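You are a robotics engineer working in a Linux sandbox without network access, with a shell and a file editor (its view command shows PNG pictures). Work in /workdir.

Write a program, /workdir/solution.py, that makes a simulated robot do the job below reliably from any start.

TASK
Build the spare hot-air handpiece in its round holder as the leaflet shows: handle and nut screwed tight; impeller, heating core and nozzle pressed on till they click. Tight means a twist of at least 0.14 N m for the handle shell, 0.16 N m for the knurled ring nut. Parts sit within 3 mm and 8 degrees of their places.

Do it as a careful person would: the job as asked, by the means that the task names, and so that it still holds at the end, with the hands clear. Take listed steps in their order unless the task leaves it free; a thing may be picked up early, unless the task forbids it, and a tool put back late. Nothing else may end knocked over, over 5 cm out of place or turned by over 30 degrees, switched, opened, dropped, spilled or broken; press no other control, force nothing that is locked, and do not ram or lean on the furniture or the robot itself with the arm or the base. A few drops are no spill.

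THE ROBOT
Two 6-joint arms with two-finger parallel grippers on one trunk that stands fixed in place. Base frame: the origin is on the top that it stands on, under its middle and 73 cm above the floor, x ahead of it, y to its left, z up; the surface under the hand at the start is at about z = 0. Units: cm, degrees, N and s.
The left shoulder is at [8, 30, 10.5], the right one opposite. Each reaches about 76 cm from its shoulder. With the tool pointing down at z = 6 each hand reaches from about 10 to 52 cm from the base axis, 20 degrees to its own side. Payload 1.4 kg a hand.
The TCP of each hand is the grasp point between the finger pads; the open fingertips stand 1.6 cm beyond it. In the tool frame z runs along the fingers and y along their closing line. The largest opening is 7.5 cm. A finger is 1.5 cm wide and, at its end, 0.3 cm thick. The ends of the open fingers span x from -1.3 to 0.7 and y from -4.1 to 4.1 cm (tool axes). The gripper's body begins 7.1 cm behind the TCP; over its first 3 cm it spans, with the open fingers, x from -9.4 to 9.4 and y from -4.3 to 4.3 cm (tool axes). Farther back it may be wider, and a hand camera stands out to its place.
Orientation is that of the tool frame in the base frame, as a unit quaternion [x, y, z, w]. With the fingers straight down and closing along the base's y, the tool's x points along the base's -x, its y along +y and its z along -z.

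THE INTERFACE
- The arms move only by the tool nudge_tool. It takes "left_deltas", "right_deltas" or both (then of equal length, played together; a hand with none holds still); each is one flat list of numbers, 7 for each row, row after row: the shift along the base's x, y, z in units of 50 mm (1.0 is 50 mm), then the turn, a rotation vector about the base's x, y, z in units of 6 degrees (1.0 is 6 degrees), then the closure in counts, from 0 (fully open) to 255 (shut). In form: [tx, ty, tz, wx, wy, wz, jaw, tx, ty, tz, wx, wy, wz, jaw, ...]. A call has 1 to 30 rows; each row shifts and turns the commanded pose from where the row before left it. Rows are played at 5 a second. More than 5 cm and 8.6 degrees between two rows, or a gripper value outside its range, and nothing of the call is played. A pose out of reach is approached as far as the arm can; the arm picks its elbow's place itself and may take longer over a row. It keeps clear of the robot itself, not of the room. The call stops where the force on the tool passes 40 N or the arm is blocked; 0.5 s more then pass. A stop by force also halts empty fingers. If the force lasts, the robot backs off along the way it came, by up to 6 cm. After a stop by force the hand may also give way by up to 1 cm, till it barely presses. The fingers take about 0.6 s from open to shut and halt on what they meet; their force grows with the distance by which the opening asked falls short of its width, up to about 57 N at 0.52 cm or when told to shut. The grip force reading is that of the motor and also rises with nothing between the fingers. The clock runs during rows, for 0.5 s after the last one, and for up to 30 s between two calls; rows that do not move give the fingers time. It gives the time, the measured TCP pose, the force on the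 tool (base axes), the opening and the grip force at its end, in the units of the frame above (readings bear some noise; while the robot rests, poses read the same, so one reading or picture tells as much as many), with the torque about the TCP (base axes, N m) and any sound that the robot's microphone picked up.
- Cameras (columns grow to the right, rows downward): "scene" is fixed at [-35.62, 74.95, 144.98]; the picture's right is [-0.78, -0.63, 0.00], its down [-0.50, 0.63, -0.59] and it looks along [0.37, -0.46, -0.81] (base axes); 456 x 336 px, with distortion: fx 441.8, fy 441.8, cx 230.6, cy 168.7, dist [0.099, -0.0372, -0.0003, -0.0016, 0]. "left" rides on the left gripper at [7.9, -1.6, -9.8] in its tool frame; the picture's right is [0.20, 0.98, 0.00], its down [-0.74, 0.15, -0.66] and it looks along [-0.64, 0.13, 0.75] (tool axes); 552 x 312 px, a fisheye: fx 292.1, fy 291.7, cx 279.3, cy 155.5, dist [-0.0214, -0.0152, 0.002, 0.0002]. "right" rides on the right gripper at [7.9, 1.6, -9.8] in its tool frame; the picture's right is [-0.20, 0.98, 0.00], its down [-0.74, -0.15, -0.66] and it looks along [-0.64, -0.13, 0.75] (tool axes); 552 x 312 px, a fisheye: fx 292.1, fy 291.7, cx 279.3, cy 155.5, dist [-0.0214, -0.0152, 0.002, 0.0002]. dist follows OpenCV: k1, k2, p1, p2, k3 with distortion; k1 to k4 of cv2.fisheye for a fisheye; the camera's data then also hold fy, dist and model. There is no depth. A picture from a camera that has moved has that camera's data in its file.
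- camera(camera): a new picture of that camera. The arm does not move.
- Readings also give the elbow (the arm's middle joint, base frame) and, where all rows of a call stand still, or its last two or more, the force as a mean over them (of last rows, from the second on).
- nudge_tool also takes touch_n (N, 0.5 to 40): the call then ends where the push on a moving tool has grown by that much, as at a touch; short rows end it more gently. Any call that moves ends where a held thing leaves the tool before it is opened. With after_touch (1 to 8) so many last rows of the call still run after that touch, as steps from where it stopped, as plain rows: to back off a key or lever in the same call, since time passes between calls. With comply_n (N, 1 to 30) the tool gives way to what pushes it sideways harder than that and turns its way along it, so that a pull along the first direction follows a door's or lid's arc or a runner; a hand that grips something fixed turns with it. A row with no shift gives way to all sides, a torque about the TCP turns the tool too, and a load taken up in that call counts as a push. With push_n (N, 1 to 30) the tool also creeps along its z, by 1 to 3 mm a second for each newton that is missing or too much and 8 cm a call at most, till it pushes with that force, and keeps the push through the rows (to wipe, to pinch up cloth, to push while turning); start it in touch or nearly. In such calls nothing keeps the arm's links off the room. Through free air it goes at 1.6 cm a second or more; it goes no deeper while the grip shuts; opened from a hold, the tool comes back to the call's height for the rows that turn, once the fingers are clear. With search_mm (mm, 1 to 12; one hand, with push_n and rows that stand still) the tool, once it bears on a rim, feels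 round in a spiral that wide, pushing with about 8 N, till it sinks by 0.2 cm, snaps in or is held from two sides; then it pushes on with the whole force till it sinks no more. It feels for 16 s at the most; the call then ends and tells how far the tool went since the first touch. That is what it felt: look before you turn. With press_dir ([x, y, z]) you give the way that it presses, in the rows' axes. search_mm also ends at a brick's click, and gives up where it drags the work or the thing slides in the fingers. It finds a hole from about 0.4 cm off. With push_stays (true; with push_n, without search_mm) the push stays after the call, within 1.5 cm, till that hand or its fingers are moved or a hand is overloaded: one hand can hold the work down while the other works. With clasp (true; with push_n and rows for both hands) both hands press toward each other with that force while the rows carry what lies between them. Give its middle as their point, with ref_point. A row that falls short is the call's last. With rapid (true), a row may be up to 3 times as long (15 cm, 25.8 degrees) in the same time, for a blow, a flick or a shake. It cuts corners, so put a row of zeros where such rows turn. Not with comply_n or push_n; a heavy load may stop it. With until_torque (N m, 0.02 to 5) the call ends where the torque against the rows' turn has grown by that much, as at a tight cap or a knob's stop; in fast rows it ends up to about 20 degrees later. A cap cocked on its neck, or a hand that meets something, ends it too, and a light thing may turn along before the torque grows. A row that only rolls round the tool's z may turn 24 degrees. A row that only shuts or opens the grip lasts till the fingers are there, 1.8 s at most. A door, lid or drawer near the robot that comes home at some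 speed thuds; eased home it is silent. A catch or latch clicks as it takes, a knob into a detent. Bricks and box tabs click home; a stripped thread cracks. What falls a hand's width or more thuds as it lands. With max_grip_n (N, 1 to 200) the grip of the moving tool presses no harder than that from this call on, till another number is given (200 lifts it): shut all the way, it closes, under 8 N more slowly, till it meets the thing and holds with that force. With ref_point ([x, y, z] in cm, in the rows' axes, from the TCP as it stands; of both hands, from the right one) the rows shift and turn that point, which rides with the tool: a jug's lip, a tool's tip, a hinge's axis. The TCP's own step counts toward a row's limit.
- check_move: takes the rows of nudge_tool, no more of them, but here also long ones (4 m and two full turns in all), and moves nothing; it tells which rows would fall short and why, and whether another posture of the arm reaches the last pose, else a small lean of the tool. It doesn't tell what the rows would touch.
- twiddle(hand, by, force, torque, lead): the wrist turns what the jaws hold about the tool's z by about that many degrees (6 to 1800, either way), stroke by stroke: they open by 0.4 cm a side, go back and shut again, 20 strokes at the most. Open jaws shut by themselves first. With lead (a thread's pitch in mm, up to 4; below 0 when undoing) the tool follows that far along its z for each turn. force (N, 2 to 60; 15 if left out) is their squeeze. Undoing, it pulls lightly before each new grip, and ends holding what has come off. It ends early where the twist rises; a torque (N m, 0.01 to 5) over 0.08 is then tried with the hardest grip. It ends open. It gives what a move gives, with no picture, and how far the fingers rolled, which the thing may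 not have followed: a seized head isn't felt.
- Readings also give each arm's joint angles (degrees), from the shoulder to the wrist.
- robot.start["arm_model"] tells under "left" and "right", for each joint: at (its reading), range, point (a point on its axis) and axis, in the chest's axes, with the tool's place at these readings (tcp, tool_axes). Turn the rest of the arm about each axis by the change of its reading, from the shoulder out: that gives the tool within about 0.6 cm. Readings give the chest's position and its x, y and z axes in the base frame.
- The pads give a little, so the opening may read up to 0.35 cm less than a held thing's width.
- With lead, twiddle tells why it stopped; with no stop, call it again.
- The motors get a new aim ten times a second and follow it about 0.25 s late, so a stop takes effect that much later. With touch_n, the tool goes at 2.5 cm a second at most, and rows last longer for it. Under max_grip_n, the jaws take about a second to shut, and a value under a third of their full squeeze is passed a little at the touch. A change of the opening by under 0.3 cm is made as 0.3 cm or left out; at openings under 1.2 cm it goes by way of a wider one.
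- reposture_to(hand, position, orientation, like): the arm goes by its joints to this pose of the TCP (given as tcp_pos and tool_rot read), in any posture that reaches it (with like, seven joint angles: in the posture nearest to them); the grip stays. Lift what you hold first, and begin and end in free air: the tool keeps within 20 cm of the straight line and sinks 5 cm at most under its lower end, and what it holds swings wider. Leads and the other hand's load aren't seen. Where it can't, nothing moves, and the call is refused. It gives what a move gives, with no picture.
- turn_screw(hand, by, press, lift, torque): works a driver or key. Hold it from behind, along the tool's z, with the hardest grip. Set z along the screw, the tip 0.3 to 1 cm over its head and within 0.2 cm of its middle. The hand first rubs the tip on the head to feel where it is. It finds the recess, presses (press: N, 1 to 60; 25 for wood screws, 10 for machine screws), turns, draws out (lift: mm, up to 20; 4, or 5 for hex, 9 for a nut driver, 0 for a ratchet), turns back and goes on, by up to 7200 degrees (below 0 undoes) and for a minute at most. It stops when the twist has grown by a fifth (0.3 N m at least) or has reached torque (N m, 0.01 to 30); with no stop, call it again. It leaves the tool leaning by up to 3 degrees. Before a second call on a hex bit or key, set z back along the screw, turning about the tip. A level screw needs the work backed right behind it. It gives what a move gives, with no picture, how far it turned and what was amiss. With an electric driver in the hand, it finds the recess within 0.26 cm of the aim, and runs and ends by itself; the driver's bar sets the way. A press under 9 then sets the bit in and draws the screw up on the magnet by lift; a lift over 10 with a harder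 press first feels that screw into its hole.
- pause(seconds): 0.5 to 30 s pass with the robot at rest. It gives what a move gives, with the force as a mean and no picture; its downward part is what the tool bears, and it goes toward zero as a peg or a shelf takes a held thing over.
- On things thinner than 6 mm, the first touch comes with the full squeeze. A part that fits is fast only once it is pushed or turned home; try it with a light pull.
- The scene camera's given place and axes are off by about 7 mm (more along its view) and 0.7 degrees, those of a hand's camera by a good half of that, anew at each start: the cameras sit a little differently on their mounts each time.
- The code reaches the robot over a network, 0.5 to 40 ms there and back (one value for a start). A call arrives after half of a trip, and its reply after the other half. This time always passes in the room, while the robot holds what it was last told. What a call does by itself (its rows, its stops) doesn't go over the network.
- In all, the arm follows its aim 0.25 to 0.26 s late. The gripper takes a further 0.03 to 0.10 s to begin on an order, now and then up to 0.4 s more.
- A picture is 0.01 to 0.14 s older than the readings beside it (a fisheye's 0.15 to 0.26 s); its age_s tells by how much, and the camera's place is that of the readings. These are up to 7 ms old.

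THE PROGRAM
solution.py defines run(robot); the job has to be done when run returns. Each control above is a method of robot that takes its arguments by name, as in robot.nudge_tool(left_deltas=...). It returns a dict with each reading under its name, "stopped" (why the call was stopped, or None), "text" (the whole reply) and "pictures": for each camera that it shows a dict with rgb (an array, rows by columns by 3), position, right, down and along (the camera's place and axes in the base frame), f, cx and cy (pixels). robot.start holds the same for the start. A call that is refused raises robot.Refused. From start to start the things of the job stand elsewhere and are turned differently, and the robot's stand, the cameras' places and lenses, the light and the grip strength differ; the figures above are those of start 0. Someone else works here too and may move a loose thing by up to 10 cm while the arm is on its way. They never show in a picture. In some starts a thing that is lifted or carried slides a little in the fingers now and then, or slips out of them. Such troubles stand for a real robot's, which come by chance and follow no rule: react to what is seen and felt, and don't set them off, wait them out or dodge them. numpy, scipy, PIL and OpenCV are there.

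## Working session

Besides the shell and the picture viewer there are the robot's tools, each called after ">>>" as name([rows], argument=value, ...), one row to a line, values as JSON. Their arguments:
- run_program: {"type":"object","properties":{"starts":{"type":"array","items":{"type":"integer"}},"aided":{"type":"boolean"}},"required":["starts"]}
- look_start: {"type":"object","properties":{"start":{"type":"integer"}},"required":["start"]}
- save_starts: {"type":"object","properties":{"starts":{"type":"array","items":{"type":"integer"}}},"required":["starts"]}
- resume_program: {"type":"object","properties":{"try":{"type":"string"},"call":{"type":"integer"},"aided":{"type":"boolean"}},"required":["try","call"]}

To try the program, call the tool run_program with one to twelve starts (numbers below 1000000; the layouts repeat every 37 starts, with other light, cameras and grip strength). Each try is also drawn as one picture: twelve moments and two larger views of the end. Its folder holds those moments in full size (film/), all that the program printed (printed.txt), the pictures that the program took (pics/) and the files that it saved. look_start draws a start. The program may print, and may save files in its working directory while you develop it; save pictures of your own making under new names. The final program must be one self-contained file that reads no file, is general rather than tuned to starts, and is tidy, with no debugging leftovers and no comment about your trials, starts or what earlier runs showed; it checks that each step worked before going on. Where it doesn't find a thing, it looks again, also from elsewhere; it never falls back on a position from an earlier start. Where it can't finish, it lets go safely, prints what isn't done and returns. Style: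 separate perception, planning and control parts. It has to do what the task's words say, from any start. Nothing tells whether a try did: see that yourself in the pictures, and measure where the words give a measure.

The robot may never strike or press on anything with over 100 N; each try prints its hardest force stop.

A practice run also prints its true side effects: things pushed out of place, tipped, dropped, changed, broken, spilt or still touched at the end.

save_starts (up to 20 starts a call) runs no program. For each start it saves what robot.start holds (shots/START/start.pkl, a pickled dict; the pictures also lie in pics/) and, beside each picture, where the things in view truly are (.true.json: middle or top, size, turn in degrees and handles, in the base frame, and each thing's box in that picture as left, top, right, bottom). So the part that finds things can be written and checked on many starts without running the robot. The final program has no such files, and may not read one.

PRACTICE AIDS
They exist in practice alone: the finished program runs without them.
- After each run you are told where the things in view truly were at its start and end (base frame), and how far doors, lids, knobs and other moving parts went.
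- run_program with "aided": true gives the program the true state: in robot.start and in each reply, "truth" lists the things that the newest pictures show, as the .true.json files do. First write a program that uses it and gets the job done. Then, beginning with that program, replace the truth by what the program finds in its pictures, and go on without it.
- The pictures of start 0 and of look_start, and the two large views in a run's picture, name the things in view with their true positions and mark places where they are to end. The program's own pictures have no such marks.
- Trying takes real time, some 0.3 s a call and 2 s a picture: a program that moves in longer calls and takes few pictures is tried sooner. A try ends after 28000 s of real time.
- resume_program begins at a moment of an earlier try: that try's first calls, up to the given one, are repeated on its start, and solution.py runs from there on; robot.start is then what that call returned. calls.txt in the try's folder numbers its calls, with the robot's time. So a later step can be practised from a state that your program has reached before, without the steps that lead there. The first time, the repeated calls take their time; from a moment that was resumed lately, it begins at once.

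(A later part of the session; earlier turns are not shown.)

```bash
cd /workdir; cat src/d_planning.py
```

```text
# ======================================================================================================================
# Planning: the leaflet's steps, grips, viewpoints and routes
# ======================================================================================================================

# Heights of a part's foot: at its mouth it begins to slide on or into its guide, at its rest it stops by itself,
# and at its seat it is home.
Step = namedtuple("Step", "name guide mouth rest seat finish")
STEPS = [
    Step("drum", "holder", 2.8, 0.8, 0.8, None),
    Step("motor", "drum", 2.3, 1.2, 1.2, None),
    Step("damper", "motor", 5.2, 2.2, 2.2, None),
    Step("impeller", "motor", 6.4, 5.42, 5.3, "click"),
    Step("handle", "drum", 4.8, 4.35, 3.85, "screw"),
    Step("sleeve", "handle", 16.05, 8.42, 8.42, None),
    Step("trim", "handle", 16.05, 13.42, 13.42, None),
    Step("core", "handle", 16.95, 16.2, 16.05, "click"),
    Step("mica", "core", 22.45, 17.05, 17.05, None),
    Step("barrel", "mica", 22.05, 16.05, 16.05, None),
    Step("insulator", "barrel", 23.45, 16.3, 16.3, None),
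    Step("nut", "barrel", 23.45, 15.45, 14.97, "screw"),
    Step("guard", "barrel", 23.45, 17.68, 17.68, None),
    Step("nozzle", "barrel", 23.45, 23.2, 22.27, "click"),
]
# The stretch of each part's height where the pads may take it.
WALLS = {"drum": (0, 3.15), "motor": (0, 3.95), "damper": (0, 2.8), "impeller": (0, 1.4), "handle": (4.8, 12.1),
         "sleeve": (0, 5), "trim": (0, 1.2), "core": (1.1, 6.3), "mica": (0, 5), "barrel": (0.3, 7.4),
         "insulator": (0, 0.8), "nut": (0, 2.45), "guard": (0, 3.2), "nozzle": (0, 1.35)}
SKEWS, ROLLS = np.array([0, 16, -16, 32, -32, 46, -46]) * DEG, np.array([0, 7.5]) * DEG
JOINT_ROOM, FINGER_ROOM, RELEASE_ROOM, BACK_OFF, HOVER = 4 * DEG, 0.8, 0.35, 5.0, 1.0
LONGEST_LEVER, REGRIP_COST, RELAY_COST = 14, 9, 8

# An arm, its grip, how it comes at the part, and where it brings it. early is None for a relay on the bench,
# else how far above its rest on the stack the part is let go.
Transfer = namedtuple("Transfer", "cost side grip skew gap goal early")


def width_of(name):
    return 2 * SHAPES[name].radius_at(np.mean(WALLS[name]) - 0.1, np.mean(WALLS[name]) + 0.1)


def open_gap(name, room=FINGER_ROOM):
    return min(width_of(name) + 2 * room, OPEN_GAP)


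class World:
    """All that the arms must keep clear of: the bench, the fixtures, the loose parts and what is built so far."""

    def __init__(self):
        self.loose, self.built, self.fixtures = {}, {}, []

    @property
    def bodies(self):
        return list(self.built.values()) + list(self.loose.values())

    @property
    def top(self):
        return max(body.at(body.shape.height)[2] for body in self.built.values())

    def build(self, step, height):
        """Notes that the step's part is on the stack with its foot at this height."""
        guide = self.built[step.guide]
        body = Body(step.name, make_pose(np.r_[guide.foot[:2], height], self.built["holder"].pose[:3, :3]))
        self.built[step.name] = body.expect([0.03, 0.03, 0.04], 0.25 * DEG, 2 * DEG if step.name == "drum" else 1e-3, parent=guide)
        return body

    def distance(self, points, without=(), horizon=3.0):
        """How far points are from the nearest thing; beyond the horizon, things are not looked for."""
        flat = points.reshape(-1, 3)
        columns, distance = flat.T.copy(), np.minimum(flat[:, 2], horizon)
        low, high = columns.min(1) - horizon, columns.max(1) + horizon
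        for thing in [body for body in self.bodies if body.name not in without] + self.fixtures:
            first, last = thing.bounds
            if (first < high).all() and (last > low).all():
                near = np.flatnonzero((columns[1] > first[1] - horizon) & (columns[1] < last[1] + horizon))
                for i in (0, 2):
                    near = near[np.abs(columns[i, near] - (first[i] + last[i]) / 2) < (last[i] - first[i]) / 2 + horizon]
                distance[near] = np.minimum(distance[near], thing.distance(flat[near]))
        return distance.reshape(points.shape[:-1])


class Skin:
    """Points on a hand, in tool axes, in patches; each patch needs a least room."""

    def __init__(self, side, gap):
        pieces = [(to_world(frame, hull.skin), need) for frame in finger_frames(gap)
                  for hull, need in ((FINGER_TIP, 0.12), (FINGER_ROOT, 0.3))]
        pieces += [(hull.skin, 0.7) for hull in (HAND_BODY, HAND_WRIST, CAMERA_STALK, CAMERA_HEAD[side])]
        patches = []
        while pieces:
            points, need = pieces.pop()
            if len(points) > 16:
                pieces += [(half, need) for half in np.array_split(points[points[:, np.ptp(points, axis=0).argmax()].argsort()], 2)]
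            else:
                spans = np.linalg.norm(points[:, None] - points, axis=2).max(1)
                patches.append((np.resize(points, (16, 3)), need, points[spans.argmin()], spans.min()))
        self.points, self.needs, self.middles, self.radii = (np.array(column) for column in zip(*patches))

    def room(self, world, tools, least, enough, without=()):
        """The room at each patch for many tool poses: exact between least and enough, if no other patch has less."""
        apart = world.distance(to_world(tools, self.middles), without, (self.radii + enough).max())
        unsure = (apart - self.radii < enough) & (apart >= least).all(1, keepdims=True)
        pose, patch = np.nonzero(unsure)
        if len(pose):
            apart[unsure] = world.distance(to_world(tools[pose], self.points[patch]), without, np.max(enough)).min(1)
        return np.minimum(apart, enough)


@functools.lru_cache(None)
def hand_skin(side, gap):
    return Skin(side, gap)


def hand_spheres(tools, side):
    y = CAMERA_MOUNT[side][1, 3]
    return to_world(tools, np.array([(-4.4, 0, -18), (-4.4, 0, -13), (8, y, -10.6), (3, 0, -11), (-1, 0, 0)] + [
        (x, s * y, z) for x, y, z in ((-1.5, 2.8, -8), (-7, 2.8, -8), (-2, 3, -3.5), (0, 2, 0)) for s in (1, -1)]))


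def arm_spheres(calibration, q):
    frames = calibration.frames(q)
    return np.concatenate([link_spheres(frames), hand_spheres(frames[..., 6, :, :], calibration.side)], -2)


def arms_apart(spheres, other):
    """The room between an arm (many postures) and the spheres of the other arm."""
    squares = (spheres ** 2).sum(-1)[..., None] + (other ** 2).sum(-1) - 2 * spheres @ other.T
    return np.sqrt(np.maximum(squares.min((-1, -2)), 0)) - 2 * LINK_RADIUS


def body_room(calibration, q, tools):
    """How much nearer the hand could come to its own base, upper arm or trunk before the robot holds it back."""
    base, spheres = calibration.chain.base, hand_spheres(tools, calibration.side)
    room = np.minimum(spheres[..., 0].min(1) - 2, 3.0)
    near = np.linalg.norm(spheres - base - 10 * EZ, axis=2).min(1) < 19
    points = to_world(tools[near], hand_skin(calibration.side, OPEN_GAP).points[:, ::3].reshape(-1, 3))
    shoulder, elbow = np.moveaxis(calibration.chain.frames(q[near])[:, 1:3, None, :3, 3], 1, 0)
    along = np.clip(((points - shoulder) * unit(elbow - shoulder)).sum(2, keepdims=True), 0, None)
    from_arm = np.linalg.norm(points - shoulder - along * unit(elbow - shoulder), axis=2) - 4.4
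    from_base = Block(make_pose(base), (0, 6, 3)).distance(points) - 5.2
    room[near] = np.minimum(room[near], np.minimum(from_arm, from_base).min(1))
    return room


def posture_cost(calibration, tools):
    """What it costs to hold these tool poses: infinite out of reach, little with all joints far from their ends."""
    q = calibration.solve(tools)
    room = np.minimum(calibration.chain.room(q), 78 * DEG - np.abs(q[:, 4]))
    near = np.full(len(q), -1.0)
    near[room > JOINT_ROOM] = body_room(calibration, q[room > JOINT_ROOM], tools[room > JOINT_ROOM])
    cost = (np.maximum(16 * DEG - room, 0) / (8 * DEG)) ** 2 + (q[:, 4] / (50 * DEG)) ** 2 + (q[:, 5] / (140 * DEG)) ** 2
    return np.where(near > 0, cost + 2 * np.maximum(1.8 - near, 0) ** 2, np.inf)


def press_cost(calibration, tools):
    """What it costs to press straight down in these poses: infinite where the wrist would give way too far."""
    chain, q = calibration.chain, calibration.solve(tools)
    levers = chain.levers(q, EZ)
    at_wrist = np.linalg.norm(levers[..., 3:], axis=-1)
    possible = (chain.room(q + 26 * levers / chain.STIFFNESS) > DEG) & (at_wrist < LONGEST_LEVER)
    return np.where(possible, 15 * chain.softness(q, EZ), np.inf)


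def crowding_cost(world, side, tools, gap, without):
    """What it costs to have the hand at these poses: infinite in touch with something, nothing in the open."""
    skin = hand_skin(side, round(gap, 1))
    ratio = (skin.room(world, tools, skin.needs, 3 * skin.needs, without) / skin.needs).min(1)
    return np.where(ratio >= 1, 0.6 * (3 - ratio) ** 2, np.inf)


def backed_off(tools, distance):
    return shifted(tools, -distance * tools[..., :3, 2])


def on_finger(points, margin):
    """Whether points (tool axes), seen along the closing line, lie within the fingers' outline grown by margin."""
    x, z = points[..., 0], points[..., 2]
    return (z < 1.56 + margin) & (x < 0.58 + margin) & (x > -0.67 - 0.855 * (1.55 - z) - 1.3 * margin)


@functools.lru_cache(None)
def grips_of(name):
    """Tool poses in the part's frame that pinch its wall, and their costs: less for a longer line of contact."""
    shape, (low, high) = Shape(PROFILES[name]), WALLS[name]
    wall = np.arange(low + 0.025, high, 0.05)[:, None] * EZ
    wider = [(x * np.sqrt(r * r - width_of(name) ** 2 / 4), 0, h) for h in np.arange(0, shape.height, 0.1)
             for r in [shape.radius_at(h - 0.05, h + 0.05)] if r > width_of(name) / 2 + 0.15 for x in (-1, 0, 1)]
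    heights = np.arange(high - 0.6, max(low - 1.0, -0.1), -0.4 if high - low < 4.5 else -0.8)
    pitches, depths = np.r_[0:91:10, 105, 120, 140], np.linspace(0.5, 1.25, 2 if high - low > 1.3 else 4)
    hand = hand_skin("left", round(open_gap(name), 1))
    grips, costs = [], []
    for pitch, height, depth in itertools.product(np.unique([pitches, -pitches]), heights, depths):
        grip = make_pose(rotation=about(1, -pitch * DEG) @ TOOL_DOWN) @ make_pose(-depth * EZ)
        grip = shifted(grip, (height - to_world(grip, FINGER_TIP.corners[:2])[:, 2].min()) * EZ)
        lines = [to_local(grip, wall + error * EX) for error in (-0.15, 0.15)]
        contact = 0.05 * min((on_finger(line, 0) & (line[:, 2] > -1)).sum() for line in lines)
        clear = not (wider and on_finger(to_local(grip, np.array(wider)), 0.3).any())
        if contact >= 0.3 and clear and (shape.distance(to_world(grip, hand.points)).T > 1.3 * hand.needs).all():
            grips.append(grip)
            costs.append(3 * max(1.5 - contact, 0) ** 2 + 0.3 * abs(pitch) / 90)
    return np.array(grips), np.array(costs)


@functools.lru_cache(None)
def clear_grips(name):
    """For each grip and spin, whether the hand keeps clear of what stands out from the part."""
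    block, tools = SHAPES[name].block, SPINS @ grips_of(name)[0][:, None]
    if block is None:
        return np.ones(tools.shape[:2], bool)
    points = np.vstack([hand_skin("left", round(gap, 1)).points.reshape(-1, 3) for gap in (width_of(name), open_gap(name))])
    return np.array([block.distance(to_world(row, points)).min(1) > 0.7 for row in tools])


def path_cost(world, calibration, mask, stations, without=()):
    """The cost of passing these (tool poses, opening) stations, for the entries of the mask; no opening: reach only."""
    posture, crowding = np.where(mask, 0.0, np.inf), np.zeros(mask.shape)
    for tools, gap in stations:
        left = np.isfinite(posture + crowding)
        posture[left] = np.maximum(posture[left], posture_cost(calibration, tools[left]))
        left = np.isfinite(posture + crowding)
        if gap is not None and left.any():
            crowding[left] = np.maximum(crowding[left], crowding_cost(world, calibration.side, tools[left], gap, without))
    return posture + crowding


def bench_costs(world, calibration, name, tools, gap, mask=True):
    """The cost of taking a part from the bench, or setting it down, at each of these tool poses."""
    mask = mask & (tools[..., 2, 2] < -0.5) & (np.abs(tools[..., 2, 1]) < 0.3)
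    stations = [(tools, gap), (backed_off(tools, 2), gap), (backed_off(tools, BACK_OFF), gap), (shifted(tools, 4 * EZ), None)]
    return path_cost(world, calibration, mask, stations, [name]) + 6 * tools[..., 2, 1] ** 2


def skewed(tools, skew):
    """Tool poses turned about the upright through their fingertips. Closing there turns a lying part into the grip."""
    tips = backed_off(tools, -0.8)[..., :3, 3]
    return make_pose(tips, about(2, skew)) @ make_pose(-tips) @ tools


def pick_costs(world, calibration, body, mask):
    """For each grip and spin, the cost of taking a part from the bench, and the (skew, roll, opening) to come at it with."""
    name, lying = body.name, abs(body.axis[2]) < 0.6
    ways, costs = [], []
    for skew, roll, room in itertools.product(SKEWS if lying else [0], ROLLS if lying else [0], (FINGER_ROOM, 0.5)):
        gap = min(open_gap(name, room) / np.cos(skew) + 2.5 * abs(np.tan(skew)), OPEN_GAP)
        extra = 12 * (skew != 0) + 20 * abs(skew) + 3 * (roll != 0) + 12 * (FINGER_ROOM - room)
        tools = skewed(body.pose @ make_pose(rotation=about(2, roll)) @ SPINS @ grips_of(name)[0][:, None], skew)
        costs.append(extra + bench_costs(world, calibration, name, tools, gap, mask & (np.min(costs or [np.inf], 0) > extra + 2)))
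        ways.append((skew, roll, gap))
    return np.min(costs, 0), np.array(ways)[np.argmin(costs, 0)]


def rest_pose(world, step):
    return shifted(world.built["holder"].pose, step.rest * EZ)


def release_heights(step):
    """How far above its rest a part may be let go, to slide down the rest of its guide by itself."""
    return [height for height in (0, 0.3, 0.6, 1.0, 1.5, 2.5, 3.5) if height < 0.7 * (step.mouth - step.rest)]


def stays_put(step):
    """Whether a part stays straight on its guide when it is let go before it is home."""
    return step.mouth - step.rest > 0.5 or step.finish == "screw"


def place_costs(world, calibration, step, mask):
    """For each grip and spin, the cost of putting the part on the stack, and how far above its rest it is let go."""
    width, gap = width_of(step.name), open_gap(step.name, RELEASE_ROOM)
    tools = rest_pose(world, step) @ SPINS @ grips_of(step.name)[0][:, None]
    regrip = pressing = np.zeros(tools.shape[:2])
    if step.finish == "click":
        regrip = regrip + (REGRIP_COST if stays_put(step) else np.inf)
        pressing = np.minimum(press_cost(calibration, tools), regrip)
    above = shifted(tools, (world.top + HOVER - step.rest) * EZ)
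    base = path_cost(world, calibration, mask & np.isfinite(pressing), [(above, width), (shifted(above, 0.7 * EZ), None)],
                     without=[step.name])
    best, early = np.full(base.shape, np.inf), np.zeros(base.shape)
< truncated lines 279-326 >
...ts["take"] if move == "put" and not leaning else {
                side: bench_costs(world, calibration, name, self.poses[move] @ grips[:, None], open_gap(name))
                for side, calibration in calibrations.items()}

    def pose(self, grip, spin, end):
        return self.poses["put"][grip, self.columns[spin, end]]

    def by_heading(self, move, side):
        """Costs by grip, by the grip's spin on the part, and by the part's heading on the spot."""
        return self.costs[move][side][:, self.columns]

    def onward(self, ahead):
        """From what lies ahead of each grip and spin once the part is taken again, the same for setting it down here."""
        taken = np.min([(self.by_heading("take", side) + costs[..., None]).min((0, 1)) for side, costs in ahead.items()], 0)
        return {side: self.by_heading("put", side) + taken + RELAY_COST for side in ahead}


class Transfers:
    """The search for a loose part's next move. With a generator the costs are shaken, to avoid a move that went wrong."""

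    def __init__(self, world, calibrations, name, generator=None):
        self.world, self.calibrations, self.name = world, calibrations, name
        self.grips, self.grip_costs = grips_of(name)
        self.clear = clear_grips(name)
        self.shake = 0 if generator is None else generator.uniform(0, 4, (len(self.grips), len(SPINS)))
        self.picks = {side: pick_costs(world, calibration, world.loose[name], self.clear)
                      for side, calibration in calibrations.items()}
        self.ahead = dict.fromkeys(calibrations, np.inf)
        self.best = Transfer(np.inf, *[None] * 6)

    def consider(self, side, costs, goal, early=None):
        """Takes in the costs, by grip, spin and heading, of what may follow a pick; goal gives the part's pose for them."""
        picks, ways = self.picks[side]
        self.ahead[side] = np.minimum(self.ahead[side], costs.min(2) + self.grip_costs[:, None])
        total = (picks + self.shake + self.grip_costs[:, None])[..., None] + costs
        grip, spin, end = np.unravel_index(total.argmin(), total.shape)
        if total[grip, spin, end] < self.best.cost:
            skew, roll, gap = ways[grip, spin]
            spun = make_pose(rotation=about(2, roll)) @ SPINS[spin]
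            self.best = Transfer(total[grip, spin, end], side, spun @ self.grips[grip], skew, gap,
                                 goal(grip, spin, end) @ inverse(spun), None if early is None else early[grip, end])

    def consider_stack(self, step, within_reach):
        """Considers the grips that can, or those that cannot, be had on the part as it lies."""
        for side, calibration in self.calibrations.items():
            grips = np.isfinite(self.picks[side][0]).any(1) == within_reach
            places, early = place_costs(self.world, calibration, step, grips[:, None] & self.clear)
            self.consider(side, np.where(np.eye(len(SPINS)) + (self.name != "drum"), places[:, None], np.inf),
                          lambda grip, spin, end: rest_pose(self.world, step) @ SPINS[end], early)

    def consider_relays(self, relays):
        for relay, onward in [(relay, relay.onward(self.ahead)) for relay in relays]:
            for side, costs in onward.items():
                self.consider(side, costs, relay.pose)

    def relays(self, lying):
        return [Relay(self.world, self.calibrations, self.name, spot, lying) for spot in free_spots(self.world, self.name)]

    def to_stack(self, step):
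        """The move to the stack, or to the first of up to two relays that open a way there."""
        self.consider_stack(step, True)
        if self.best.cost > RELAY_COST + 7:
            self.consider_stack(step, False)
            relays = self.relays(False)
            self.consider_relays(relays)
            if self.best.cost > 2 * RELAY_COST + 7:
                self.consider_relays(relays + self.relays(True))
        return self.best

    def aside(self):
        """The move to any free spot."""
        self.ahead = dict.fromkeys(self.ahead, np.zeros((len(self.grips), len(SPINS))))
        self.consider_relays(self.relays(abs(self.world.loose[self.name].axis[2]) < 0.6))
        return self.best


def plan_set_down(world, calibration, name, grip):
    """Poses, best first, in which a part that is held with this grip can be set down on the bench."""
    tilts = np.r_[0, 15 * DEG, 30 * DEG, lying_tilt(name)]
    rests = np.array([SPINS[::2, None] @ resting(name, tilt) @ SPINS for tilt in tilts])
    poses = make_pose(np.reshape(free_spots(world, name, 6), (-1, 1, 1, 1, 3))) @ rests
    costs = bench_costs(world, calibration, name, poses @ grip, open_gap(name)) + np.array([0, 8, 16, 5])[:, None, None]
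    return poses[np.isfinite(costs)][np.argsort(costs[np.isfinite(costs)])]


def world_at(world, step):
    """The world as it will be when the turn of a later step has come."""
    later = World()
    later.fixtures, later.built, later.loose = world.fixtures, dict(world.built), dict(world.loose)
    for earlier in STEPS[:STEPS.index(step)]:
        later.loose.pop(earlier.name, None)
        later.build(earlier, earlier.seat)
    return later


def plan_strokes(world, calibrations, body):
    """How to screw a part on: the cost, the arm, and its tool poses in the part's frame from a stroke's start to its end."""
    grips, grip_costs = grips_of(body.name)
    tools, gap, plans = body.pose @ SPINS @ grips[:, None], open_gap(body.name, 0.55), []
    for side, calibration in calibrations.items():
        stations = [(shifted(tools, -0.3 * EZ), gap), (backed_off(tools, 2), gap), (backed_off(tools, BACK_OFF), gap)]
        costs = path_cost(world, calibration, tools[..., 2, 2] < -0.2, stations, [body.name])
        for count in range(3, 10):
            spans = (np.arange(len(SPINS))[:, None] - np.arange(count)) % len(SPINS)
            rolls = np.abs(np.diff(calibration.solve(tools)[..., 5][:, spans], axis=2)).max(2)
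            total = np.where(rolls < 1, costs[:, spans].mean(2) + grip_costs[:, None] + 24 / count, np.inf)
            grip, first = np.unravel_index(total.argmin(), total.shape)
            plans.append((total[grip, first], side, SPINS[spans[first]] @ grips[grip]))
    return min(plans, key=lambda plan: plan[0])


def plan_press(world, calibrations, body):
    """How to press a part home with a stiff arm: the cost, the arm, and its tool pose in the part's frame."""
    grips, grip_costs = grips_of(body.name)
    tools, gap, plans = body.pose @ SPINS @ grips[:, None], open_gap(body.name, 0.55), []
    for side, calibration in calibrations.items():
        stations = [(shifted(tools, -0.2 * EZ), gap), (backed_off(tools, 2), gap), (backed_off(tools, 3.5), gap)]
        costs = path_cost(world, calibration, tools[..., 2, 2] < -0.2, stations, [body.name])
        total = costs + grip_costs[:, None] + press_cost(calibration, tools)
        grip, spin = np.unravel_index(total.argmin(), total.shape)
        plans.append((total[grip, spin], side, SPINS[spin] @ grips[grip]))
    return min(plans, key=lambda plan: plan[0])


def viewpoints(calibration, target, distances, elevations):
    """Reachable tool poses whose camera has the target in the clear part of its picture, with their costs and eyes."""
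    grid = np.array(list(itertools.product(np.arange(24) * 15, elevations, np.arange(18) * 20, (-22, 0, 22)))) * DEG
    toward = about(2, grid[:, 0]) @ about(1, np.pi / 2 + grid[:, 1])
    rotation = toward @ about(2, grid[:, 2]) @ about(0, -9 * DEG) @ about(1, grid[:, 3])
    cameras = np.concatenate([make_pose(target - d * toward[:, :, 2], rotation) for d in distances])
    tools = cameras @ inverse(calibration.mount)
    cost = posture_cost(calibration, tools) + 0.2 * np.tile(grid[:, 3] != 0, len(distances))
    reachable = np.isfinite(cost)
    return tools[reachable], cost[reachable], cameras[reachable, :3, 3]


def room_for(world, calibration, q, gap, other, load=None):
    """The room round an arm in these postures: from the things, from the other arm's spheres, and round its load."""
    frames = calibration.frames(q)
    tools, links = frames[:, 6], link_spheres(frames)
    room = hand_skin(calibration.side, round(gap, 1)).room(world, tools, 0, 3.5).min(1)
    room = np.minimum(room, world.distance(links[:, 5:], horizon=7).min(1) - LINK_RADIUS + 1)
    if load is not None:
        room = np.minimum(room, world.distance(to_world(tools, load), horizon=3.5).min(1))
    room = np.minimum(room, body_room(calibration, q, tools) + 2.0)
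    return np.minimum(room, arms_apart(np.concatenate([links, hand_spheres(tools, calibration.side)], 1), other) - 1)


JOINT_LEVERS = np.array([40, 35, 30, 24, 20, 13.0])


def way(a, b):
    return np.linalg.norm((b - a) * JOINT_LEVERS, axis=-1)


def between(a, b, spacing):
    return a + (b - a) * np.linspace(0, 1, int(way(a, b) / spacing) + 2)[:, None]


def via_postures(calibration, start, goal, count, generator):
    """Postures that a route may pass: its ends and blends of them, raised, drawn in or backed off."""
    share = generator.choice([0.0, 1.0, 0.25, 0.5, 0.75], (count, 1), p=[0.29, 0.29, 0.14, 0.14, 0.14])
    tools = calibration.tool(start + share * (goal - start))
    outward = unit((tools[:, :3, 3] - calibration.chain.base) * (1, 1, 0))
    size, up, out, back, lean = generator.uniform((0.1, -3, -20, 0, -0.4), (1, 22, 6, 10, 0.8), (count, 5)).T[..., None]
    shift = up * EZ + out * outward - back * tools[:, :3, 2] + generator.normal(0, 5, (count, 1)) * np.cross(EZ, outward)
    q = calibration.solve(make_pose(tools[:, :3, 3] + size * shift, turn(size * lean * np.cross(outward, EZ)) @ tools[:, :3, :3]))
    return q[(calibration.chain.room(q) > JOINT_ROOM) & (np.abs(q[:, 4]) < 75 * DEG)]


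def plan_route(room, calibration, start, goal):
    """Corners, in joint angles, of a free route; near its ends it may be as close to things as the ends are."""
    ends, generator = np.array([start, goal]), np.random.default_rng(0)
    end_room = np.minimum(room(ends) - 0.25, 2.0)

    def free(q):
        return room(q) > np.minimum((end_room + 0.12 * way(q[:, None], ends)).min(1), margin)

    def open_way(a, b):
        return free(between(a, b, 1.5)).all()

    def grow(tree, via):
        branches = tree[:1] + sorted(tree[1:], key=lambda branch: way(branch[-1], via))[:2]
        grown = next(([branch + [via]] for branch in branches if open_way(branch[-1], via)), [])
        tree += grown
        return grown

    trees = [[[start]], [[goal]]]
    for count, margin in ((150, 2.5), (300, 2.0), (600, 1.3)):
        if open_way(start, goal):
            return ends
        vias = via_postures(calibration, start, goal, count, generator)
        for via in sorted(vias[free(vias)], key=lambda q: way(start, q) + way(q, goal)):
            reached = grow(trees[0], via) + grow(trees[1], via)
            if len(reached) == 2:
                rest, corners = reached[0][1:] + reached[1][-2::-1], [start]
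                while rest:
                    last = next(i for i in reversed(range(len(rest))) if i == 0 or open_way(corners[-1], rest[i]))
                    corners, rest = corners + [rest[last]], rest[last + 1:]
                return np.array(corners)
    return None


FROM_THE_SIDE, FROM_ABOVE = ((17, 21, 26, 31, 37), (5, 18, 32, 46)), ((30, 36, 42), (48, 62, 78))


def plan_view(world, calibration, q_now, gap, target, others, ranges, across=(), hands=()):
    """Postures, best first, from which an arm's camera sees the target, at one of the (distances, elevations) of ranges.

    others are spheres to keep clear of, across are directions that the line of sight should be square to,
    and hands are the (tool, opening, side) of hands that may hide the target.
    """
    tools, cost, eyes = viewpoints(calibration, target, *ranges)
    sight, q = unit(target - eyes), calibration.solve(tools)
    cost = cost + np.linalg.norm(target - eyes, axis=1) / 7 + way(q_now, q) / 100
    cost = cost + 7 * ((sight @ unit(np.reshape(across, (-1, 3))).T) ** 2).sum(1)
    lines = target - sight[:, None] * np.arange(5, 17, 1.5)[:, None]
    order = np.argsort(cost + 6 * (world.distance(lines).min(1) < 0.7))[:1500]
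    order = order[room_for(world, calibration, q[order], gap, others) > 3.2][:60] if len(order) else order
    ring = target + 1.2 * np.vstack([heading(np.arange(6) * np.pi / 3) + h * EZ for h in (-0.5, 0.5)])
    for i in order:
        hidden = hand_hides(tools[i], gap, eyes[i], ring, 0.1)
        for tool, opening, side in hands:
            hidden |= hand_hides(tool, opening, eyes[i], ring, 0.1, side)
        cost[i] += 6 * hidden.mean()
    return q[order[np.argsort(cost[order])]]


def parking(calibration):
    """Postures for an arm that is not needed: drawn in, high, and turned outward a little or more."""
    outward = np.sign(calibration.chain.base[1]) * np.array([20, 50, 80]) * DEG
    return calibration.solve(make_pose(calibration.chain.base + 21 * heading(outward) + 20 * EZ,
                                       about(2, outward) @ about(1, -22 * DEG) @ TOOL_DOWN))


# The first look round, for the left arm: each pass has the base joint's stations and the other five joints (degrees).
PASSES = [((70, 35, 0, -35, -68), (-7, 6, -12, 0, 0)),
          ((-48, -20, 8, 36, 64, 92), (-20, 34, -19, -44, 72)),
          ((50, 25, 0, -25, -50, -74), (-3, 18, -21, 47, -85))]
BENCH = np.array([(0, -52), (66, 74)])
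ROBOT_BLOCKS = [Block(make_pose((-1, 0, 40)), (4, 4, 40)), Block(make_pose((0, 0, 2)), (5.5, 5.5, 2))] + [
    Block(make_pose((6, y, 4)), (4.5, 4.5, 4)) for y in (30, -30)]


def keep_out(y, half_width, height, back):
    """Blocks over a stretch of the bench where things of this height may stand anywhere, and a leaflet along its back."""
    return [Block(make_pose((40, y, 0)), (36, half_width, height)),
            Block(make_pose((back, y, 0), about(1, LEAFLET_LEAN)) @ make_pose((10, 0, 15)), (10, half_width, 15))]


def neighbours(world):
    """Blocks over the neighbours' places, which begin on both sides of the parts."""
    x, y, _ = world.built["holder"].foot
    edges = [(sign, max([sign * y + 47] + [sign * body.middle[1] + 8 for body in world.bodies])) for sign in (1, -1)]
    return [block for sign, edge in edges for block in keep_out(sign * (edge + 40), 40, 7.5, x + 6)]


def sweep(side):
    """The postures from which an arm first looks at the bench."""
    mirror = np.array([-1, 1, 1, 1, -1, -1]) if side == "right" else 1
    return np.array([(station, *joints) for stations, joints in PASSES for station in stations]) * mirror * DEG


def raised(calibration, tool):
    """A pose straight above a tool that points down, high enough to be over any part, and leaning so that it is in reach."""
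    outward = unit((tool[:3, 3] - calibration.chain.base) * (1, 1, 0))
    return nudged(tool, np.r_[max(19 - tool[2, 3], 0) * EZ - 3 * outward, 22 * DEG * np.cross(outward, EZ)])
```

```bash
cd /workdir; sed -n 272,330p src/d_planning.py; cat src/e_control.py
```

```text
    if step.finish == "click":
        regrip = regrip + (REGRIP_COST if stays_put(step) else np.inf)
        pressing = np.minimum(press_cost(calibration, tools), regrip)
    above = shifted(tools, (world.top + HOVER - step.rest) * EZ)
    base = path_cost(world, calibration, mask & np.isfinite(pressing), [(above, width), (shifted(above, 0.7 * EZ), None)],
                     without=[step.name])
    best, early = np.full(base.shape, np.inf), np.zeros(base.shape)
    for height in release_heights(step):
        low, extra = shifted(tools, height * EZ), 2.5 * height + (regrip if height else pressing)
        stations = [(low, width), (shifted(low, -0.25 * EZ), gap), (backed_off(low, 2), gap), (backed_off(low, BACK_OFF), gap),
                    (shifted(low, (above - low)[..., :3, 3] / 2), width)]
        cost = extra + np.maximum(base, path_cost(world, calibration, best > base + extra, stations, without=[step.name]))
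        early, best = np.where(cost < best, height, early), np.minimum(cost, best)
    return best, early


def release_height(world, calibration, step, tool, planned):
    """Where to let go of a part, from the tool pose that would hold it at its rest as it now sits in the hand; or None."""
    skin = hand_skin(calibration.side, round(open_gap(step.name, RELEASE_ROOM), 1))
    for height in release_heights(step):
        tools = shifted(tool, np.linspace(height, step.mouth + 0.6 - step.rest, 4)[:, None] * EZ)
        clear = skin.room(world, tools, 0, skin.needs, [step.name]) >= 0.3 * skin.needs
        if height >= planned and clear.all() and calibration.chain.room(calibration.solve(tools)).min() > DEG:
            return height
    return None


def free_spots(world, name, count=4):
    """Places on the bench near the holder where there is room to set a part down."""
    holder = world.built["holder"].foot
    grid = holder + box_corners(np.arange(-19, 12, 2), np.arange(-26, 27, 2), [0])
    room = [np.hypot(*(grid - body.middle)[:, :2].T) - body.shape.reach for body in world.bodies if body.name != name]
    room = np.min(room + [block.distance(grid + h * EZ) - 1 for block in world.fixtures for h in (2, 10)], 0)
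    worth = np.minimum(room, 9) - 0.12 * np.linalg.norm(grid - holder * (0.9, 0.5, 0), axis=1)
    worth[room < SHAPES[name].reach + 1] = -np.inf
    spots = []
    while len(spots) < count and np.isfinite(worth.max()):
        spots.append(grid[worth.argmax()])
        worth[np.linalg.norm(grid - spots[-1], axis=1) < 10] = -np.inf
    return spots


class Relay:
    """A part set down on a free spot, standing or lying, so that it can be taken again with another grip or hand."""

    def __init__(self, world, calibrations, name, spot, lying):
        grips, index = grips_of(name)[0], np.arange(len(SPINS))
        self.columns = (index[:, None] * (not lying) + index) % len(SPINS)
        settled = [resting(name, lying_tilt(name)) @ SPINS[roll] for roll in (0, 12)] if lying else [np.eye(4)]
        leaning = [resting(name, lean * DEG) for lean in (10, -10, 20, -20, 30, -30)] if name == "nozzle" and not lying else []
        self.poses, self.costs = {}, {}
        for move, choices in (("take", settled), ("put", settled + leaning)):
            steepness = np.minimum(-(np.array(choices) @ grips[:, None])[..., 2, 2], 0.75)
            self.poses[move] = make_pose(spot) @ SPINS @ np.array(choices)[steepness.argmax(1), None]
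            self.costs[move] = self.costs["take"] if move == "put" and not leaning else {
                side: bench_costs(world, calibration, name, self.poses[move] @ grips[:, None], open_gap(name))
                for side, calibration in calibrations.items()}

    def pose(self, grip, spin, end):


# ======================================================================================================================
# Control: the arms, and the job done with them
# ======================================================================================================================

class Setback(Exception):
    """A move or a step did not turn out as planned."""


class Arm:
    """One arm: its newest readings, and moves that aim at true poses."""

    BACKLASH = np.array([0.12, 0, 0, 0.05, 0.04, 0]) * DEG

    def __init__(self, rig, side):
        self.rig, self.side = rig, side
        chain = Chain(rig.robot.start["arm_model"][side], np.array([0, 0, rig.robot.start["chest position"][2]]))
        self.chain, self.calibration = chain, Calibration(chain, side)
        self.motors, self.command, self.free_lead, self.slack = None, None, None, np.zeros(6)
        self.jaw, self.opening = 0.0, OPEN_GAP
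        self.held, self.grip, self.engaged = None, None, False  # engaged: the fingers are round a part, or on their way there

    def read(self, reply):
        rotation = Rotation.from_quat(reply[self.side + "_tool_rot"]).as_matrix()
        self.reading = make_pose(reply[self.side + "_tcp_pos"], rotation)
        self.passes(self.chain.solve(self.reading))
        self.gap = reply[self.side + "_finger_gap"]
        self.force, self.torque = (np.array(reply[self.side + key]) for key in ("_contact_force", "_wrist_torque"))

    def passes(self, motors):
        """The joints trail their motors by the backlash, on the side that they came from."""
        if self.motors is not None:
            self.slack = np.clip(self.slack - (motors - self.motors), -self.BACKLASH, self.BACKLASH)
        self.motors = motors

    @property
    def q(self):
        return self.motors + self.slack

    @property
    def tool(self):
        return self.calibration.tool(self.q)

    @property
    def lead(self):
        """How far the command is ahead of the motors: the joints are springs, so this is what pushes."""
        return self.command - self.motors

    @property
    def load(self):
        """The pose of the held part."""
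        return self.tool @ inverse(self.grip)

    @property
    def slipped(self):
        return self.held is not None and self.gap < width_of(self.held.name) - 0.6

    @property
    def push(self):
        """The force with which the fingertips press down, counted from the last tare."""
        return (self.lead - self.free_lead) @ self.chain.levers(self.motors, EZ) / self.chain.softness(self.motors, EZ)

    def tare(self):
        self.free_lead = self.lead

    def lead_for(self, push):
        """The further lead that makes the fingertips press straight down with this force."""
        return push * self.chain.levers(self.motors, EZ) / self.chain.STIFFNESS

    def relax(self):
        """Takes off whatever push has built up since the last tare."""
        count = int(np.linalg.norm((self.lead - self.free_lead) * JOINT_LEVERS) / 1.5) + 1
        self.play([self.motors] * count, rests=1, lead=self.free_lead)

    def play(self, postures, rests=0, lead=None, **options):
        """Plays one row for each posture, then so many rows at rest. The lead stays, or changes evenly to a new one."""
        leads = np.linspace(self.lead, self.lead if lead is None else lead, len(postures) + 1)[1:]
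        commands = np.vstack([self.command, np.reshape(postures, (-1, 6)) + leads])
        commands = np.vstack([commands] + [commands[-1]] * rests)
        poses = self.chain.tool(commands)
        twists = [twist_between(a, b) for a, b in zip(poses, poses[1:])]
        for first in range(0, len(twists), 30):
            rows = [float(x) for twist in twists[first:first + 30] for x in (*twist[:3] / 5, *twist[3:] / (6 * DEG), self.jaw)]
            for posture in postures[first:first + 30][:-1]:
                self.passes(posture)
            reply = self.rig.call("nudge_tool", **{self.side + "_deltas": rows}, **options)
            self.command = self.motors if reply["stopped"] else commands[min(first + 30, len(twists))]
            if self.slipped:
                raise Setback(f"the {self.held.name} slipped out of the {self.side} hand")
            if reply["stopped"]:
                break
        return reply

    def follow(self, corners, speed=1.0):
        """Moves through these postures in free air, starting and ending gently."""
        dense = np.vstack([between(a, b, 0.3) for a, b in zip([self.motors] + list(corners[1:-1]), corners[1:])])
        tools = self.chain.tool(dense)
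        turns = np.linalg.norm(tools[1:, :3, :3] - tools[:-1, :3, :3], axis=(1, 2)) / np.sqrt(2)
        steps = np.maximum(np.linalg.norm(np.diff(tools[:, :3, 3], axis=0), axis=1) / 4.0, turns / (7.5 * DEG))
        length = np.r_[0, np.cumsum(steps + 1e-6)] / speed
        count = int(length[-1]) + 3
        pace = np.minimum(np.minimum(np.arange(count), np.arange(count)[::-1]) + 1, 3)
        stations = np.cumsum(pace) / pace.sum() * length[-1]
        reply = self.play(np.stack([np.interp(stations, length, joint) for joint in dense.T], 1))
        if reply["stopped"]:
            raise Setback(f"the {self.side} arm was stopped on its way: {reply['stopped']}")

    def trace(self, tools, **options):
        """Moves the tool through these true poses, one a row."""
        postures = self.calibration.solve(np.array(tools)) - self.calibration.solve(self.tool) + self.motors
        if self.chain.room(postures).min() < min(0.5 * DEG, self.chain.room(self.motors) - 0.5 * DEG):
            raise Setback(f"a pose is out of the {self.side} arm's reach")
        return self.play(postures, **options)

    def slide(self, tool, step=1.5, **options):
        """Moves the tool straight to a true pose, by at most step a row."""
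        start = self.tool
        twist = twist_between(start, tool)
        count = int(max(np.linalg.norm(twist[:3]) / step, np.linalg.norm(twist[3:]) / (5 * DEG))) + 1
        return self.trace([nudged(start, twist * (i + 1) / count) for i in range(count)], **options)

    def circle(self, centre, angle, **options):
        """Takes the tool round an upright axis."""
        angles = np.linspace(0, angle, int(abs(angle) / (7 * DEG)) + 2)[1:]
        return self.trace(make_pose(centre, about(2, angles)) @ make_pose(-centre) @ self.tool, **options)

    def settle(self, tool, tolerance=0.1, point=np.zeros(3), tries=8):
        """Corrects the pose until a point (tool axes) is within the tolerance of its place; height counts half."""
        lead = self.lead
        for _ in range(tries):
            now = self.tool
            miss = (to_world(tool, point) - to_world(now, point))[0] * (1, 1, 0.5)
            if np.linalg.norm(miss) < tolerance and np.linalg.norm(twist_between(now, tool)[3:]) < 0.5 * DEG + 4 * DEG * tolerance:
                return True
            if self.slide(tool)["stopped"] or way(lead, self.lead) > 1.5:
                break
        return False

    def open_to(self, gap):
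        self.opening, self.jaw = gap, float(np.clip(255 * (1 - gap / OPEN_GAP), 0, 255))
        return self.play([], rests=2)

    def shut(self, force):
        self.jaw = 255.0
        return self.play([], rests=4, max_grip_n=force)


class Rig:
    """The robot: its two arms, their cameras, and the calls that reach it."""

    def __init__(self, robot):
        self.robot, self.clicked = robot, False
        self.arms = {side: Arm(self, side) for side in SIDES}
        for arm in self.arms.values():
            arm.read(robot.start)
            arm.command = arm.motors
            arm.tare()
        self.calibrations = {side: arm.calibration for side, arm in self.arms.items()}

    def call(self, control, **arguments):
        reply = getattr(self.robot, control)(**arguments)
        for arm in self.arms.values():
            arm.read(reply)
        heard = " ".join(line for line in reply["text"].splitlines() if line.startswith("heard"))
        self.clicked |= "snap" in heard or "click" in heard
        return reply

    def other(self, arm):
        return self.arms[SIDES[arm.side == SIDES[0]]]

    def picture(self, arm):
        other = self.other(arm)
        data = self.robot.camera(camera=arm.side)["pictures"][arm.side]
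        return Picture(data, arm.calibration, arm.gap, arm.slack, (other.calibration, other.q, other.gap))
```

```bash
cd /workdir; sed -n 1,290p src/f_job.py
```

```text
class Scout:
    """Moves the arms through free air, and keeps the world up to date from their pictures."""

    def __init__(self, robot):
        self.rig, self.world = Rig(robot), World()
        self.arms, self.furniture = self.rig.arms, ROBOT_BLOCKS
        self.missing = {}  # the parts that are lost from sight, each with the place where it was last, if there is one

    def note(self, *words): pass  #DEV

    def room_round(self, arm):
        """The function that gives the room round an arm, and round its load, in any postures."""
        other = self.rig.other(arm)
        spheres = arm_spheres(other.calibration, other.q)
        load = None if arm.held is None else to_world(inverse(arm.grip), arm.held.shape.skin())
        return lambda q: room_for(self.world, arm.calibration, q, arm.gap, spheres, load)

    def travel(self, arm, goals):
        """Takes the arm to the first of these postures to which there is a free route. Gives its number."""
        for number, goal in enumerate(np.atleast_2d(goals)[:4]):
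            corners = plan_route(self.room_round(arm), arm.calibration, arm.q, goal)
            if corners is not None:
                arm.follow(corners)
                return number
        raise Setback(f"there is no free way for the {arm.side} arm")

    def park(self, arm, clear_of=None):
        """Takes an arm out of the way, also of a posture that the other arm is going to have."""
        goals = parking(arm.calibration)
        room = self.room_round(arm)(goals)
        if clear_of is not None:
            spheres = arm_spheres(self.rig.other(arm).calibration, clear_of)
            room = np.minimum(room, arms_apart(arm_spheres(arm.calibration, goals), spheres) - 3)
        goals = goals[np.argsort(-np.minimum(room, 3), kind="stable")]
        if np.abs(arm.q - goals[0]).max() > 3 * DEG:
            self.travel(arm, goals)

    def look_round(self):
        """Pictures of the whole bench."""
        pictures = []
        for arm in self.arms.values():
            self.park(self.rig.other(arm))
            postures = sweep(arm.side)
            for posture in postures[self.room_round(arm)(postures) > 1.5]:
                with contextlib.suppress(Setback):
                    self.travel(arm, posture)
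                    pictures.append(self.rig.picture(arm))
        return pictures

    def look_at(self, target, ranges, count):
        """Pictures of a place from different sides."""
        pictures = []
        for arm in sorted(self.arms.values(), key=lambda arm: np.linalg.norm(arm.chain.base - target)):
            with contextlib.suppress(Setback):
                while len(pictures) < count:
                    other = self.rig.other(arm)
                    self.park(other)
                    self.travel(arm, plan_view(self.world, arm.calibration, arm.q, arm.gap, target,
                                               arm_spheres(other.calibration, other.q), ranges,
                                               [target - picture.eye for picture in pictures]))
                    pictures.append(self.rig.picture(arm))
        return pictures

    def watch(self, arm, tools, target):
        """Brings the other hand's camera to where it sees the target from the side while the arm works there."""
        watcher = self.rig.other(arm)
        spheres = np.vstack([arm_spheres(arm.calibration, arm.calibration.solve(tool)) for tool in tools])
        eye = (tools[0] @ arm.calibration.mount)[:3, 3]
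        self.travel(watcher, plan_view(self.world, watcher.calibration, watcher.q, watcher.gap, target, spheres, FROM_THE_SIDE,
                                       [(target - eye) * (1, 1, 0)], [(tools[0], arm.gap, arm.side)]))

    def survey(self):
        """Looks the bench over, calibrates the arms on what they see, and finds the holder and the parts."""
        self.world.fixtures = ROBOT_BLOCKS + keep_out(0, 90, 13.5, 34)
        for arm in self.arms.values():
            arm.slide(raised(arm.calibration, arm.tool), 3)
        pictures = self.look_round()
        calibrate_roughly(pictures)
        calibrate_on_landmarks(pictures, *BENCH)
        found = find_parts(pictures, list(SHAPES), [], *BENCH)
        adjust(pictures, list(found.values()), widths=(2, 1.5, 1, 1), calibrate=True, play=1.5)
        if "holder" not in found:
            raise Setback("the holder was not found")
        holder = self.world.built["holder"] = found.pop("holder")
        self.world.loose, self.missing = found, {step.name: None for step in STEPS if step.name not in found}
        self.furniture = ROBOT_BLOCKS + find_leaflets(pictures, holder) + find_trays(Chart(pictures, *self.workplace))
        self.world.fixtures = self.furniture + neighbours(self.world)
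        self.note("survey", pictures)  #DEV

    @property
    def workplace(self):
        """The corners of the piece of the bench on which the parts can be."""
        return np.c_[BENCH[:, 0], self.world.built["holder"].foot[1] + np.array([-47, 50])]

    def review(self, pictures):
        """Checks the loose parts that new pictures show well. Those that are not where they were become missing."""
        for body in list(self.world.loose.values()):
            views = [view for view in best_views(pictures, body, 4) if np.linalg.norm(view.eye - body.middle) < 38]
            if views and follow_part(views, body, [other for other in self.world.bodies if other is not body])[1] < 0.2:
                self.note("gone", body, views)  #DEV
                self.lose(body.name, body.middle)

    def lose(self, name, place):
        self.world.loose.pop(name, None)
        self.missing[name] = place

    def search(self, pictures, low, high):
        """Searches a piece of the bench for all missing parts."""
        adjust(pictures, [], self.world.bodies, (3, 2, 1.5), play=1.5)
        self.review(pictures)
        for name, body in find_parts(pictures, list(self.missing), self.world.bodies, low, high).items():
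            self.world.loose[name] = body
            del self.missing[name]
            self.note("found", body, pictures)  #DEV
        self.world.fixtures = self.furniture + neighbours(self.world)

    def look_for(self, name):
        """Looks for a missing part round the place where it was last, and then all over the bench."""
        place = self.missing[name]
        if place is not None:
            self.missing[name], place, shape = None, place * (1, 1, 0), SHAPES[name]
            self.world.fixtures.append(Block(make_pose(place), (11, 11, max(shape.height, 2 * shape.radius))))
            pictures = self.look_at(place, FROM_ABOVE, 3)
            self.world.fixtures.pop()
            if pictures:
                self.search(pictures, place[:2] - 17, place[:2] + 17)
        if name in self.missing:
            self.search(self.look_round(), *self.workplace)


GRIP_FORCE = {"drum": 25, "motor": 25, "damper": 15, "impeller": 25, "handle": 40, "sleeve": 15, "trim": 20, "core": 30,
              "mica": 15, "barrel": 25, "insulator": 15, "nut": 25, "guard": 20, "nozzle": 30}
# The pads slip at about 0.4 N m under the screwing grip, which makes it a torque limiter.
SCREWING_GRIP, TIGHT_TORQUE, PRESSING_GRIP, HARDEST_PRESS = 25, 0.2, 50, 32
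# Where to try next, relative to the place seen, when a part lands on a rim.
PECKS = np.vstack([np.zeros((2, 3)), 0.1 * heading(np.arange(6) * 2.1 + np.arange(6) // 3), 0.2 * heading(np.arange(4) * 2.36)])
HEIGHT_TOLERANCE, ATTEMPTS = 0.2, 9


class Worker(Scout):
    """What the hands do with one part: take it, set it down, slide it on, press it, screw it."""

    def approach(self, arm, tool, gap, distance=BACK_OFF):
        """Brings the open hand to stand off from a grip, and takes a picture from there."""
        goal = arm.calibration.solve(backed_off(tool, distance))
        self.park(self.rig.other(arm), goal)
        self.travel(arm, goal)
        arm.open_to(gap)
        return self.rig.picture(arm)

    def close_in(self, arm, tool):
        """Slides the open fingers round a part."""
        arm.engaged = True
        arm.slide(backed_off(tool, 1.8), touch_n=10)
        arm.settle(backed_off(tool, 1.6), 0.15)
        arm.tare()
        arm.slide(backed_off(tool, 0.3), 0.5, touch_n=10)
        arm.settle(tool, 0.06)
        if np.linalg.norm(twist_between(arm.tool, tool)[:3]) > 0.35:
            raise Setback(f"the {arm.side} hand's fingers met something")

    def pinch(self, arm, name, force):
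        arm.shut(force)
        if not -0.45 < arm.gap - width_of(name) < 0.2:
            raise Setback(f"the fingers did not close on the {name}")

    def hold(self, arm, body, pose):
        """Notes that the hand holds a body, which the pads have centred from this pose in tool axes."""
        centred = make_pose(pose[:3, 3] * (1, 0, 1), swing(pose[:3, 2], unit(pose[:3, 2] * (1, 0, 1))) @ pose[:3, :3])
        arm.held, arm.grip = body, inverse(centred)

    def take(self, name, plan):
        """Takes a loose part from the bench, if it is still where the plan has it."""
        arm, planned = self.arms[plan.side], self.world.loose[name]
        picture = self.approach(arm, skewed(planned.pose @ plan.grip, plan.skew), plan.gap)
        body, worth = follow_part([picture], planned, [other for other in self.world.bodies if other is not planned])
        self.note("take", name, picture, body, twist_between(planned.pose, body.pose), worth)  #DEV
        if not worth > 0.25 or name == "drum" and stub_doubts([picture], body, body.pose[None]) > STUB_HIDDEN:
            self.lose(name, planned.middle)
        self.review([picture])
        if any(place is not None for place in self.missing.values()):
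            raise Setback("a part is not where it was")
        self.world.loose[name] = body
        if np.linalg.norm(body.middle - planned.middle) > 0.7:
            raise Setback(f"the {name} has shifted")
        seen = arm.tool @ inverse(picture.tool) @ body.pose
        try:
            self.close_in(arm, skewed(seen @ plan.grip, plan.skew))
            self.pinch(arm, name, GRIP_FORCE[name])
        except Setback:
            self.lose(name, body.middle)
            raise
        self.hold(arm, self.world.loose.pop(name), inverse(skewed(arm.tool, -plan.skew)) @ seen)
        self.note("gripped", arm.gap, width_of(name), twist_between(seen @ plan.grip, arm.tool))  #DEV
        arm.slide(shifted(arm.tool, 3.5 * EZ), 1.0)
        return arm

    def let_go(self, arm, name, distance=BACK_OFF, room=RELEASE_ROOM):
        self.withdraw(arm, open_gap(name, room), distance)

    def withdraw(self, arm, gap, distance):
        arm.held, arm.engaged = None, False
        arm.open_to(gap)
        reachable = [tool for share in (1, 0.7, 0.4) for tool in [backed_off(arm.tool, share * distance)]
                     if arm.chain.room(arm.calibration.solve(tool)) > DEG]
        arm.slide(reachable[0] if reachable else shifted(arm.tool, EZ), 1.0)

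    def set_down(self, arm, tools):
        """Sets the held part down on the bench, with the first of these tool poses that can be reached."""
        part, postures = arm.held, arm.calibration.solve(shifted(tools, 3.5 * EZ))
        self.park(self.rig.other(arm), postures[0])
        tool = tools[self.travel(arm, postures)]
        self.find_load(arm, [self.rig.picture(arm)], [])
        tool = shifted(tool, (0.1 - lowest_point(part.name, tool @ inverse(arm.grip))[2]) * EZ)
        arm.slide(shifted(tool, 0.6 * EZ), 0.8, touch_n=10)
        arm.settle(tool, 0.1)
        part.pose = settled(part.name, arm.load)
        self.world.loose[part.name] = on_bench(part, 0.45)
        self.let_go(arm, part.name, room=FINGER_ROOM)

    def find_load(self, arm, pictures, stack):
        """Finds how the held part sits in the hand, whose own picture is the first, and fits the stack with it."""
        own, part = pictures[0], arm.held
        part.pose = own.tool @ inverse(arm.grip)
        find_in_hand(pictures, part, own.tool, stack)
        part.expect([0.15, 0.03, 0.15], [0.7 * DEG, 3 * DEG, 0.7 * DEG], 2 * DEG if part.name == "drum" else 1e-3,
                    own.tool[:3, :3], own.tool[:3, 3], own)
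        adjust(pictures, [part] + stack, [self.world.built["holder"], *self.world.loose.values()], (2, 1.5, 1, 1), play=2)
        self.note("slid", twist_between(inverse(arm.grip), inverse(own.tool) @ part.pose))  #DEV
        arm.grip = inverse(part.pose) @ own.tool

    def measure(self, arm, step):
        """Finds the held part and the stack in both cameras. Gives the guide's pose as the arm's readings would have it."""
        pictures = [self.rig.picture(arm), self.rig.picture(self.rig.other(arm))]
        holder, *stack = self.world.built.values()
        arm.held.pose = arm.load
        for picture in pictures:
            register(picture, [holder] + stack, [arm.held])
        self.find_load(arm, pictures, stack)
        self.note("measure", step.name, pictures, arm.held, self.world.built[step.guide])  #DEV
        return arm.tool @ inverse(pictures[0].tool) @ self.world.built[step.guide].pose

    def aim(self, arm, step, guide, height):
        """The tool pose that has the held part's foot at this height on the guide's axis."""
        now = arm.load
        rotation = guide[:3, :3] if step.name == "drum" else swing(now[:3, 2], guide[:3, 2]) @ now[:3, :3]
        return make_pose(guide[:3, 3] + guide[:3, 2] * (height - guide[2, 3]) / guide[2, 2], rotation) @ arm.grip

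    def hover(self, arm, step, guide, height, tolerance):
        arm.settle(self.aim(arm, step, guide, height), tolerance, inverse(arm.grip)[:3, 3])

    def bring(self, arm, step, plan):
        """Carries the held part over the stack and lines it up just above its mouth. Gives the height to let it go at."""
        above = self.world.top + HOVER
        tools = [shifted(plan.goal, (h - step.rest) * EZ) @ arm.grip for h in (step.mouth + 0.4, above, step.rest)]
        self.park(self.rig.other(arm), arm.calibration.solve(tools[1]))
        self.travel(arm, arm.calibration.solve(tools[1]))
        self.watch(arm, tools + [backed_off(tools[2], BACK_OFF)], self.world.built["holder"].at(step.mouth + 0.2))
        guide = self.measure(arm, step)
        early = self.release_height(arm, step, plan.early)
        self.hover(arm, step, guide, above - 0.2, 0.1)
        arm.slide(self.aim(arm, step, guide, step.mouth + 0.6), 0.6, touch_n=8)
        self.hover(arm, step, guide, step.mouth + 0.4, 0.06)
        return early

    def release_height(self, arm, step, planned):
        tool = self.aim(arm, step, self.world.built[step.guide].pose, step.rest)
        early = release_height(self.world, arm.calibration, step, tool, planned)
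        if early is None:
            raise Setback(f"the {step.name} sits too badly in the hand")
        return early

    def descend(self, arm, step, guide, goal):
        """Lowers the held part along the guide until it is at the goal or meets resistance."""
        arm.tare()
        for _ in range(30):
            height = arm.load[2, 3]
            entering = height > step.mouth - 0.5
            if height < goal + 0.05 or arm.push > (1.5 if height < step.rest + 0.2 else 2.5 if entering else 5):
                break
            stride = 0.5 if entering or arm.push > 1.5 else 1.5
            if arm.slide(self.aim(arm, step, guide, max(height - stride, goal - 0.15)), 0.5, rests=1)["stopped"]:
                break
        self.note("   down", arm.load[2, 3], to_local(guide, arm.load[:3, 3])[:2] * 10, arm.push, arm.force)  #DEV
        arm.relax()

    def lower(self, arm, step, early):
        """Slides the held part home; where it lands on an edge, lifts it, looks again and tries a little to the side."""
```

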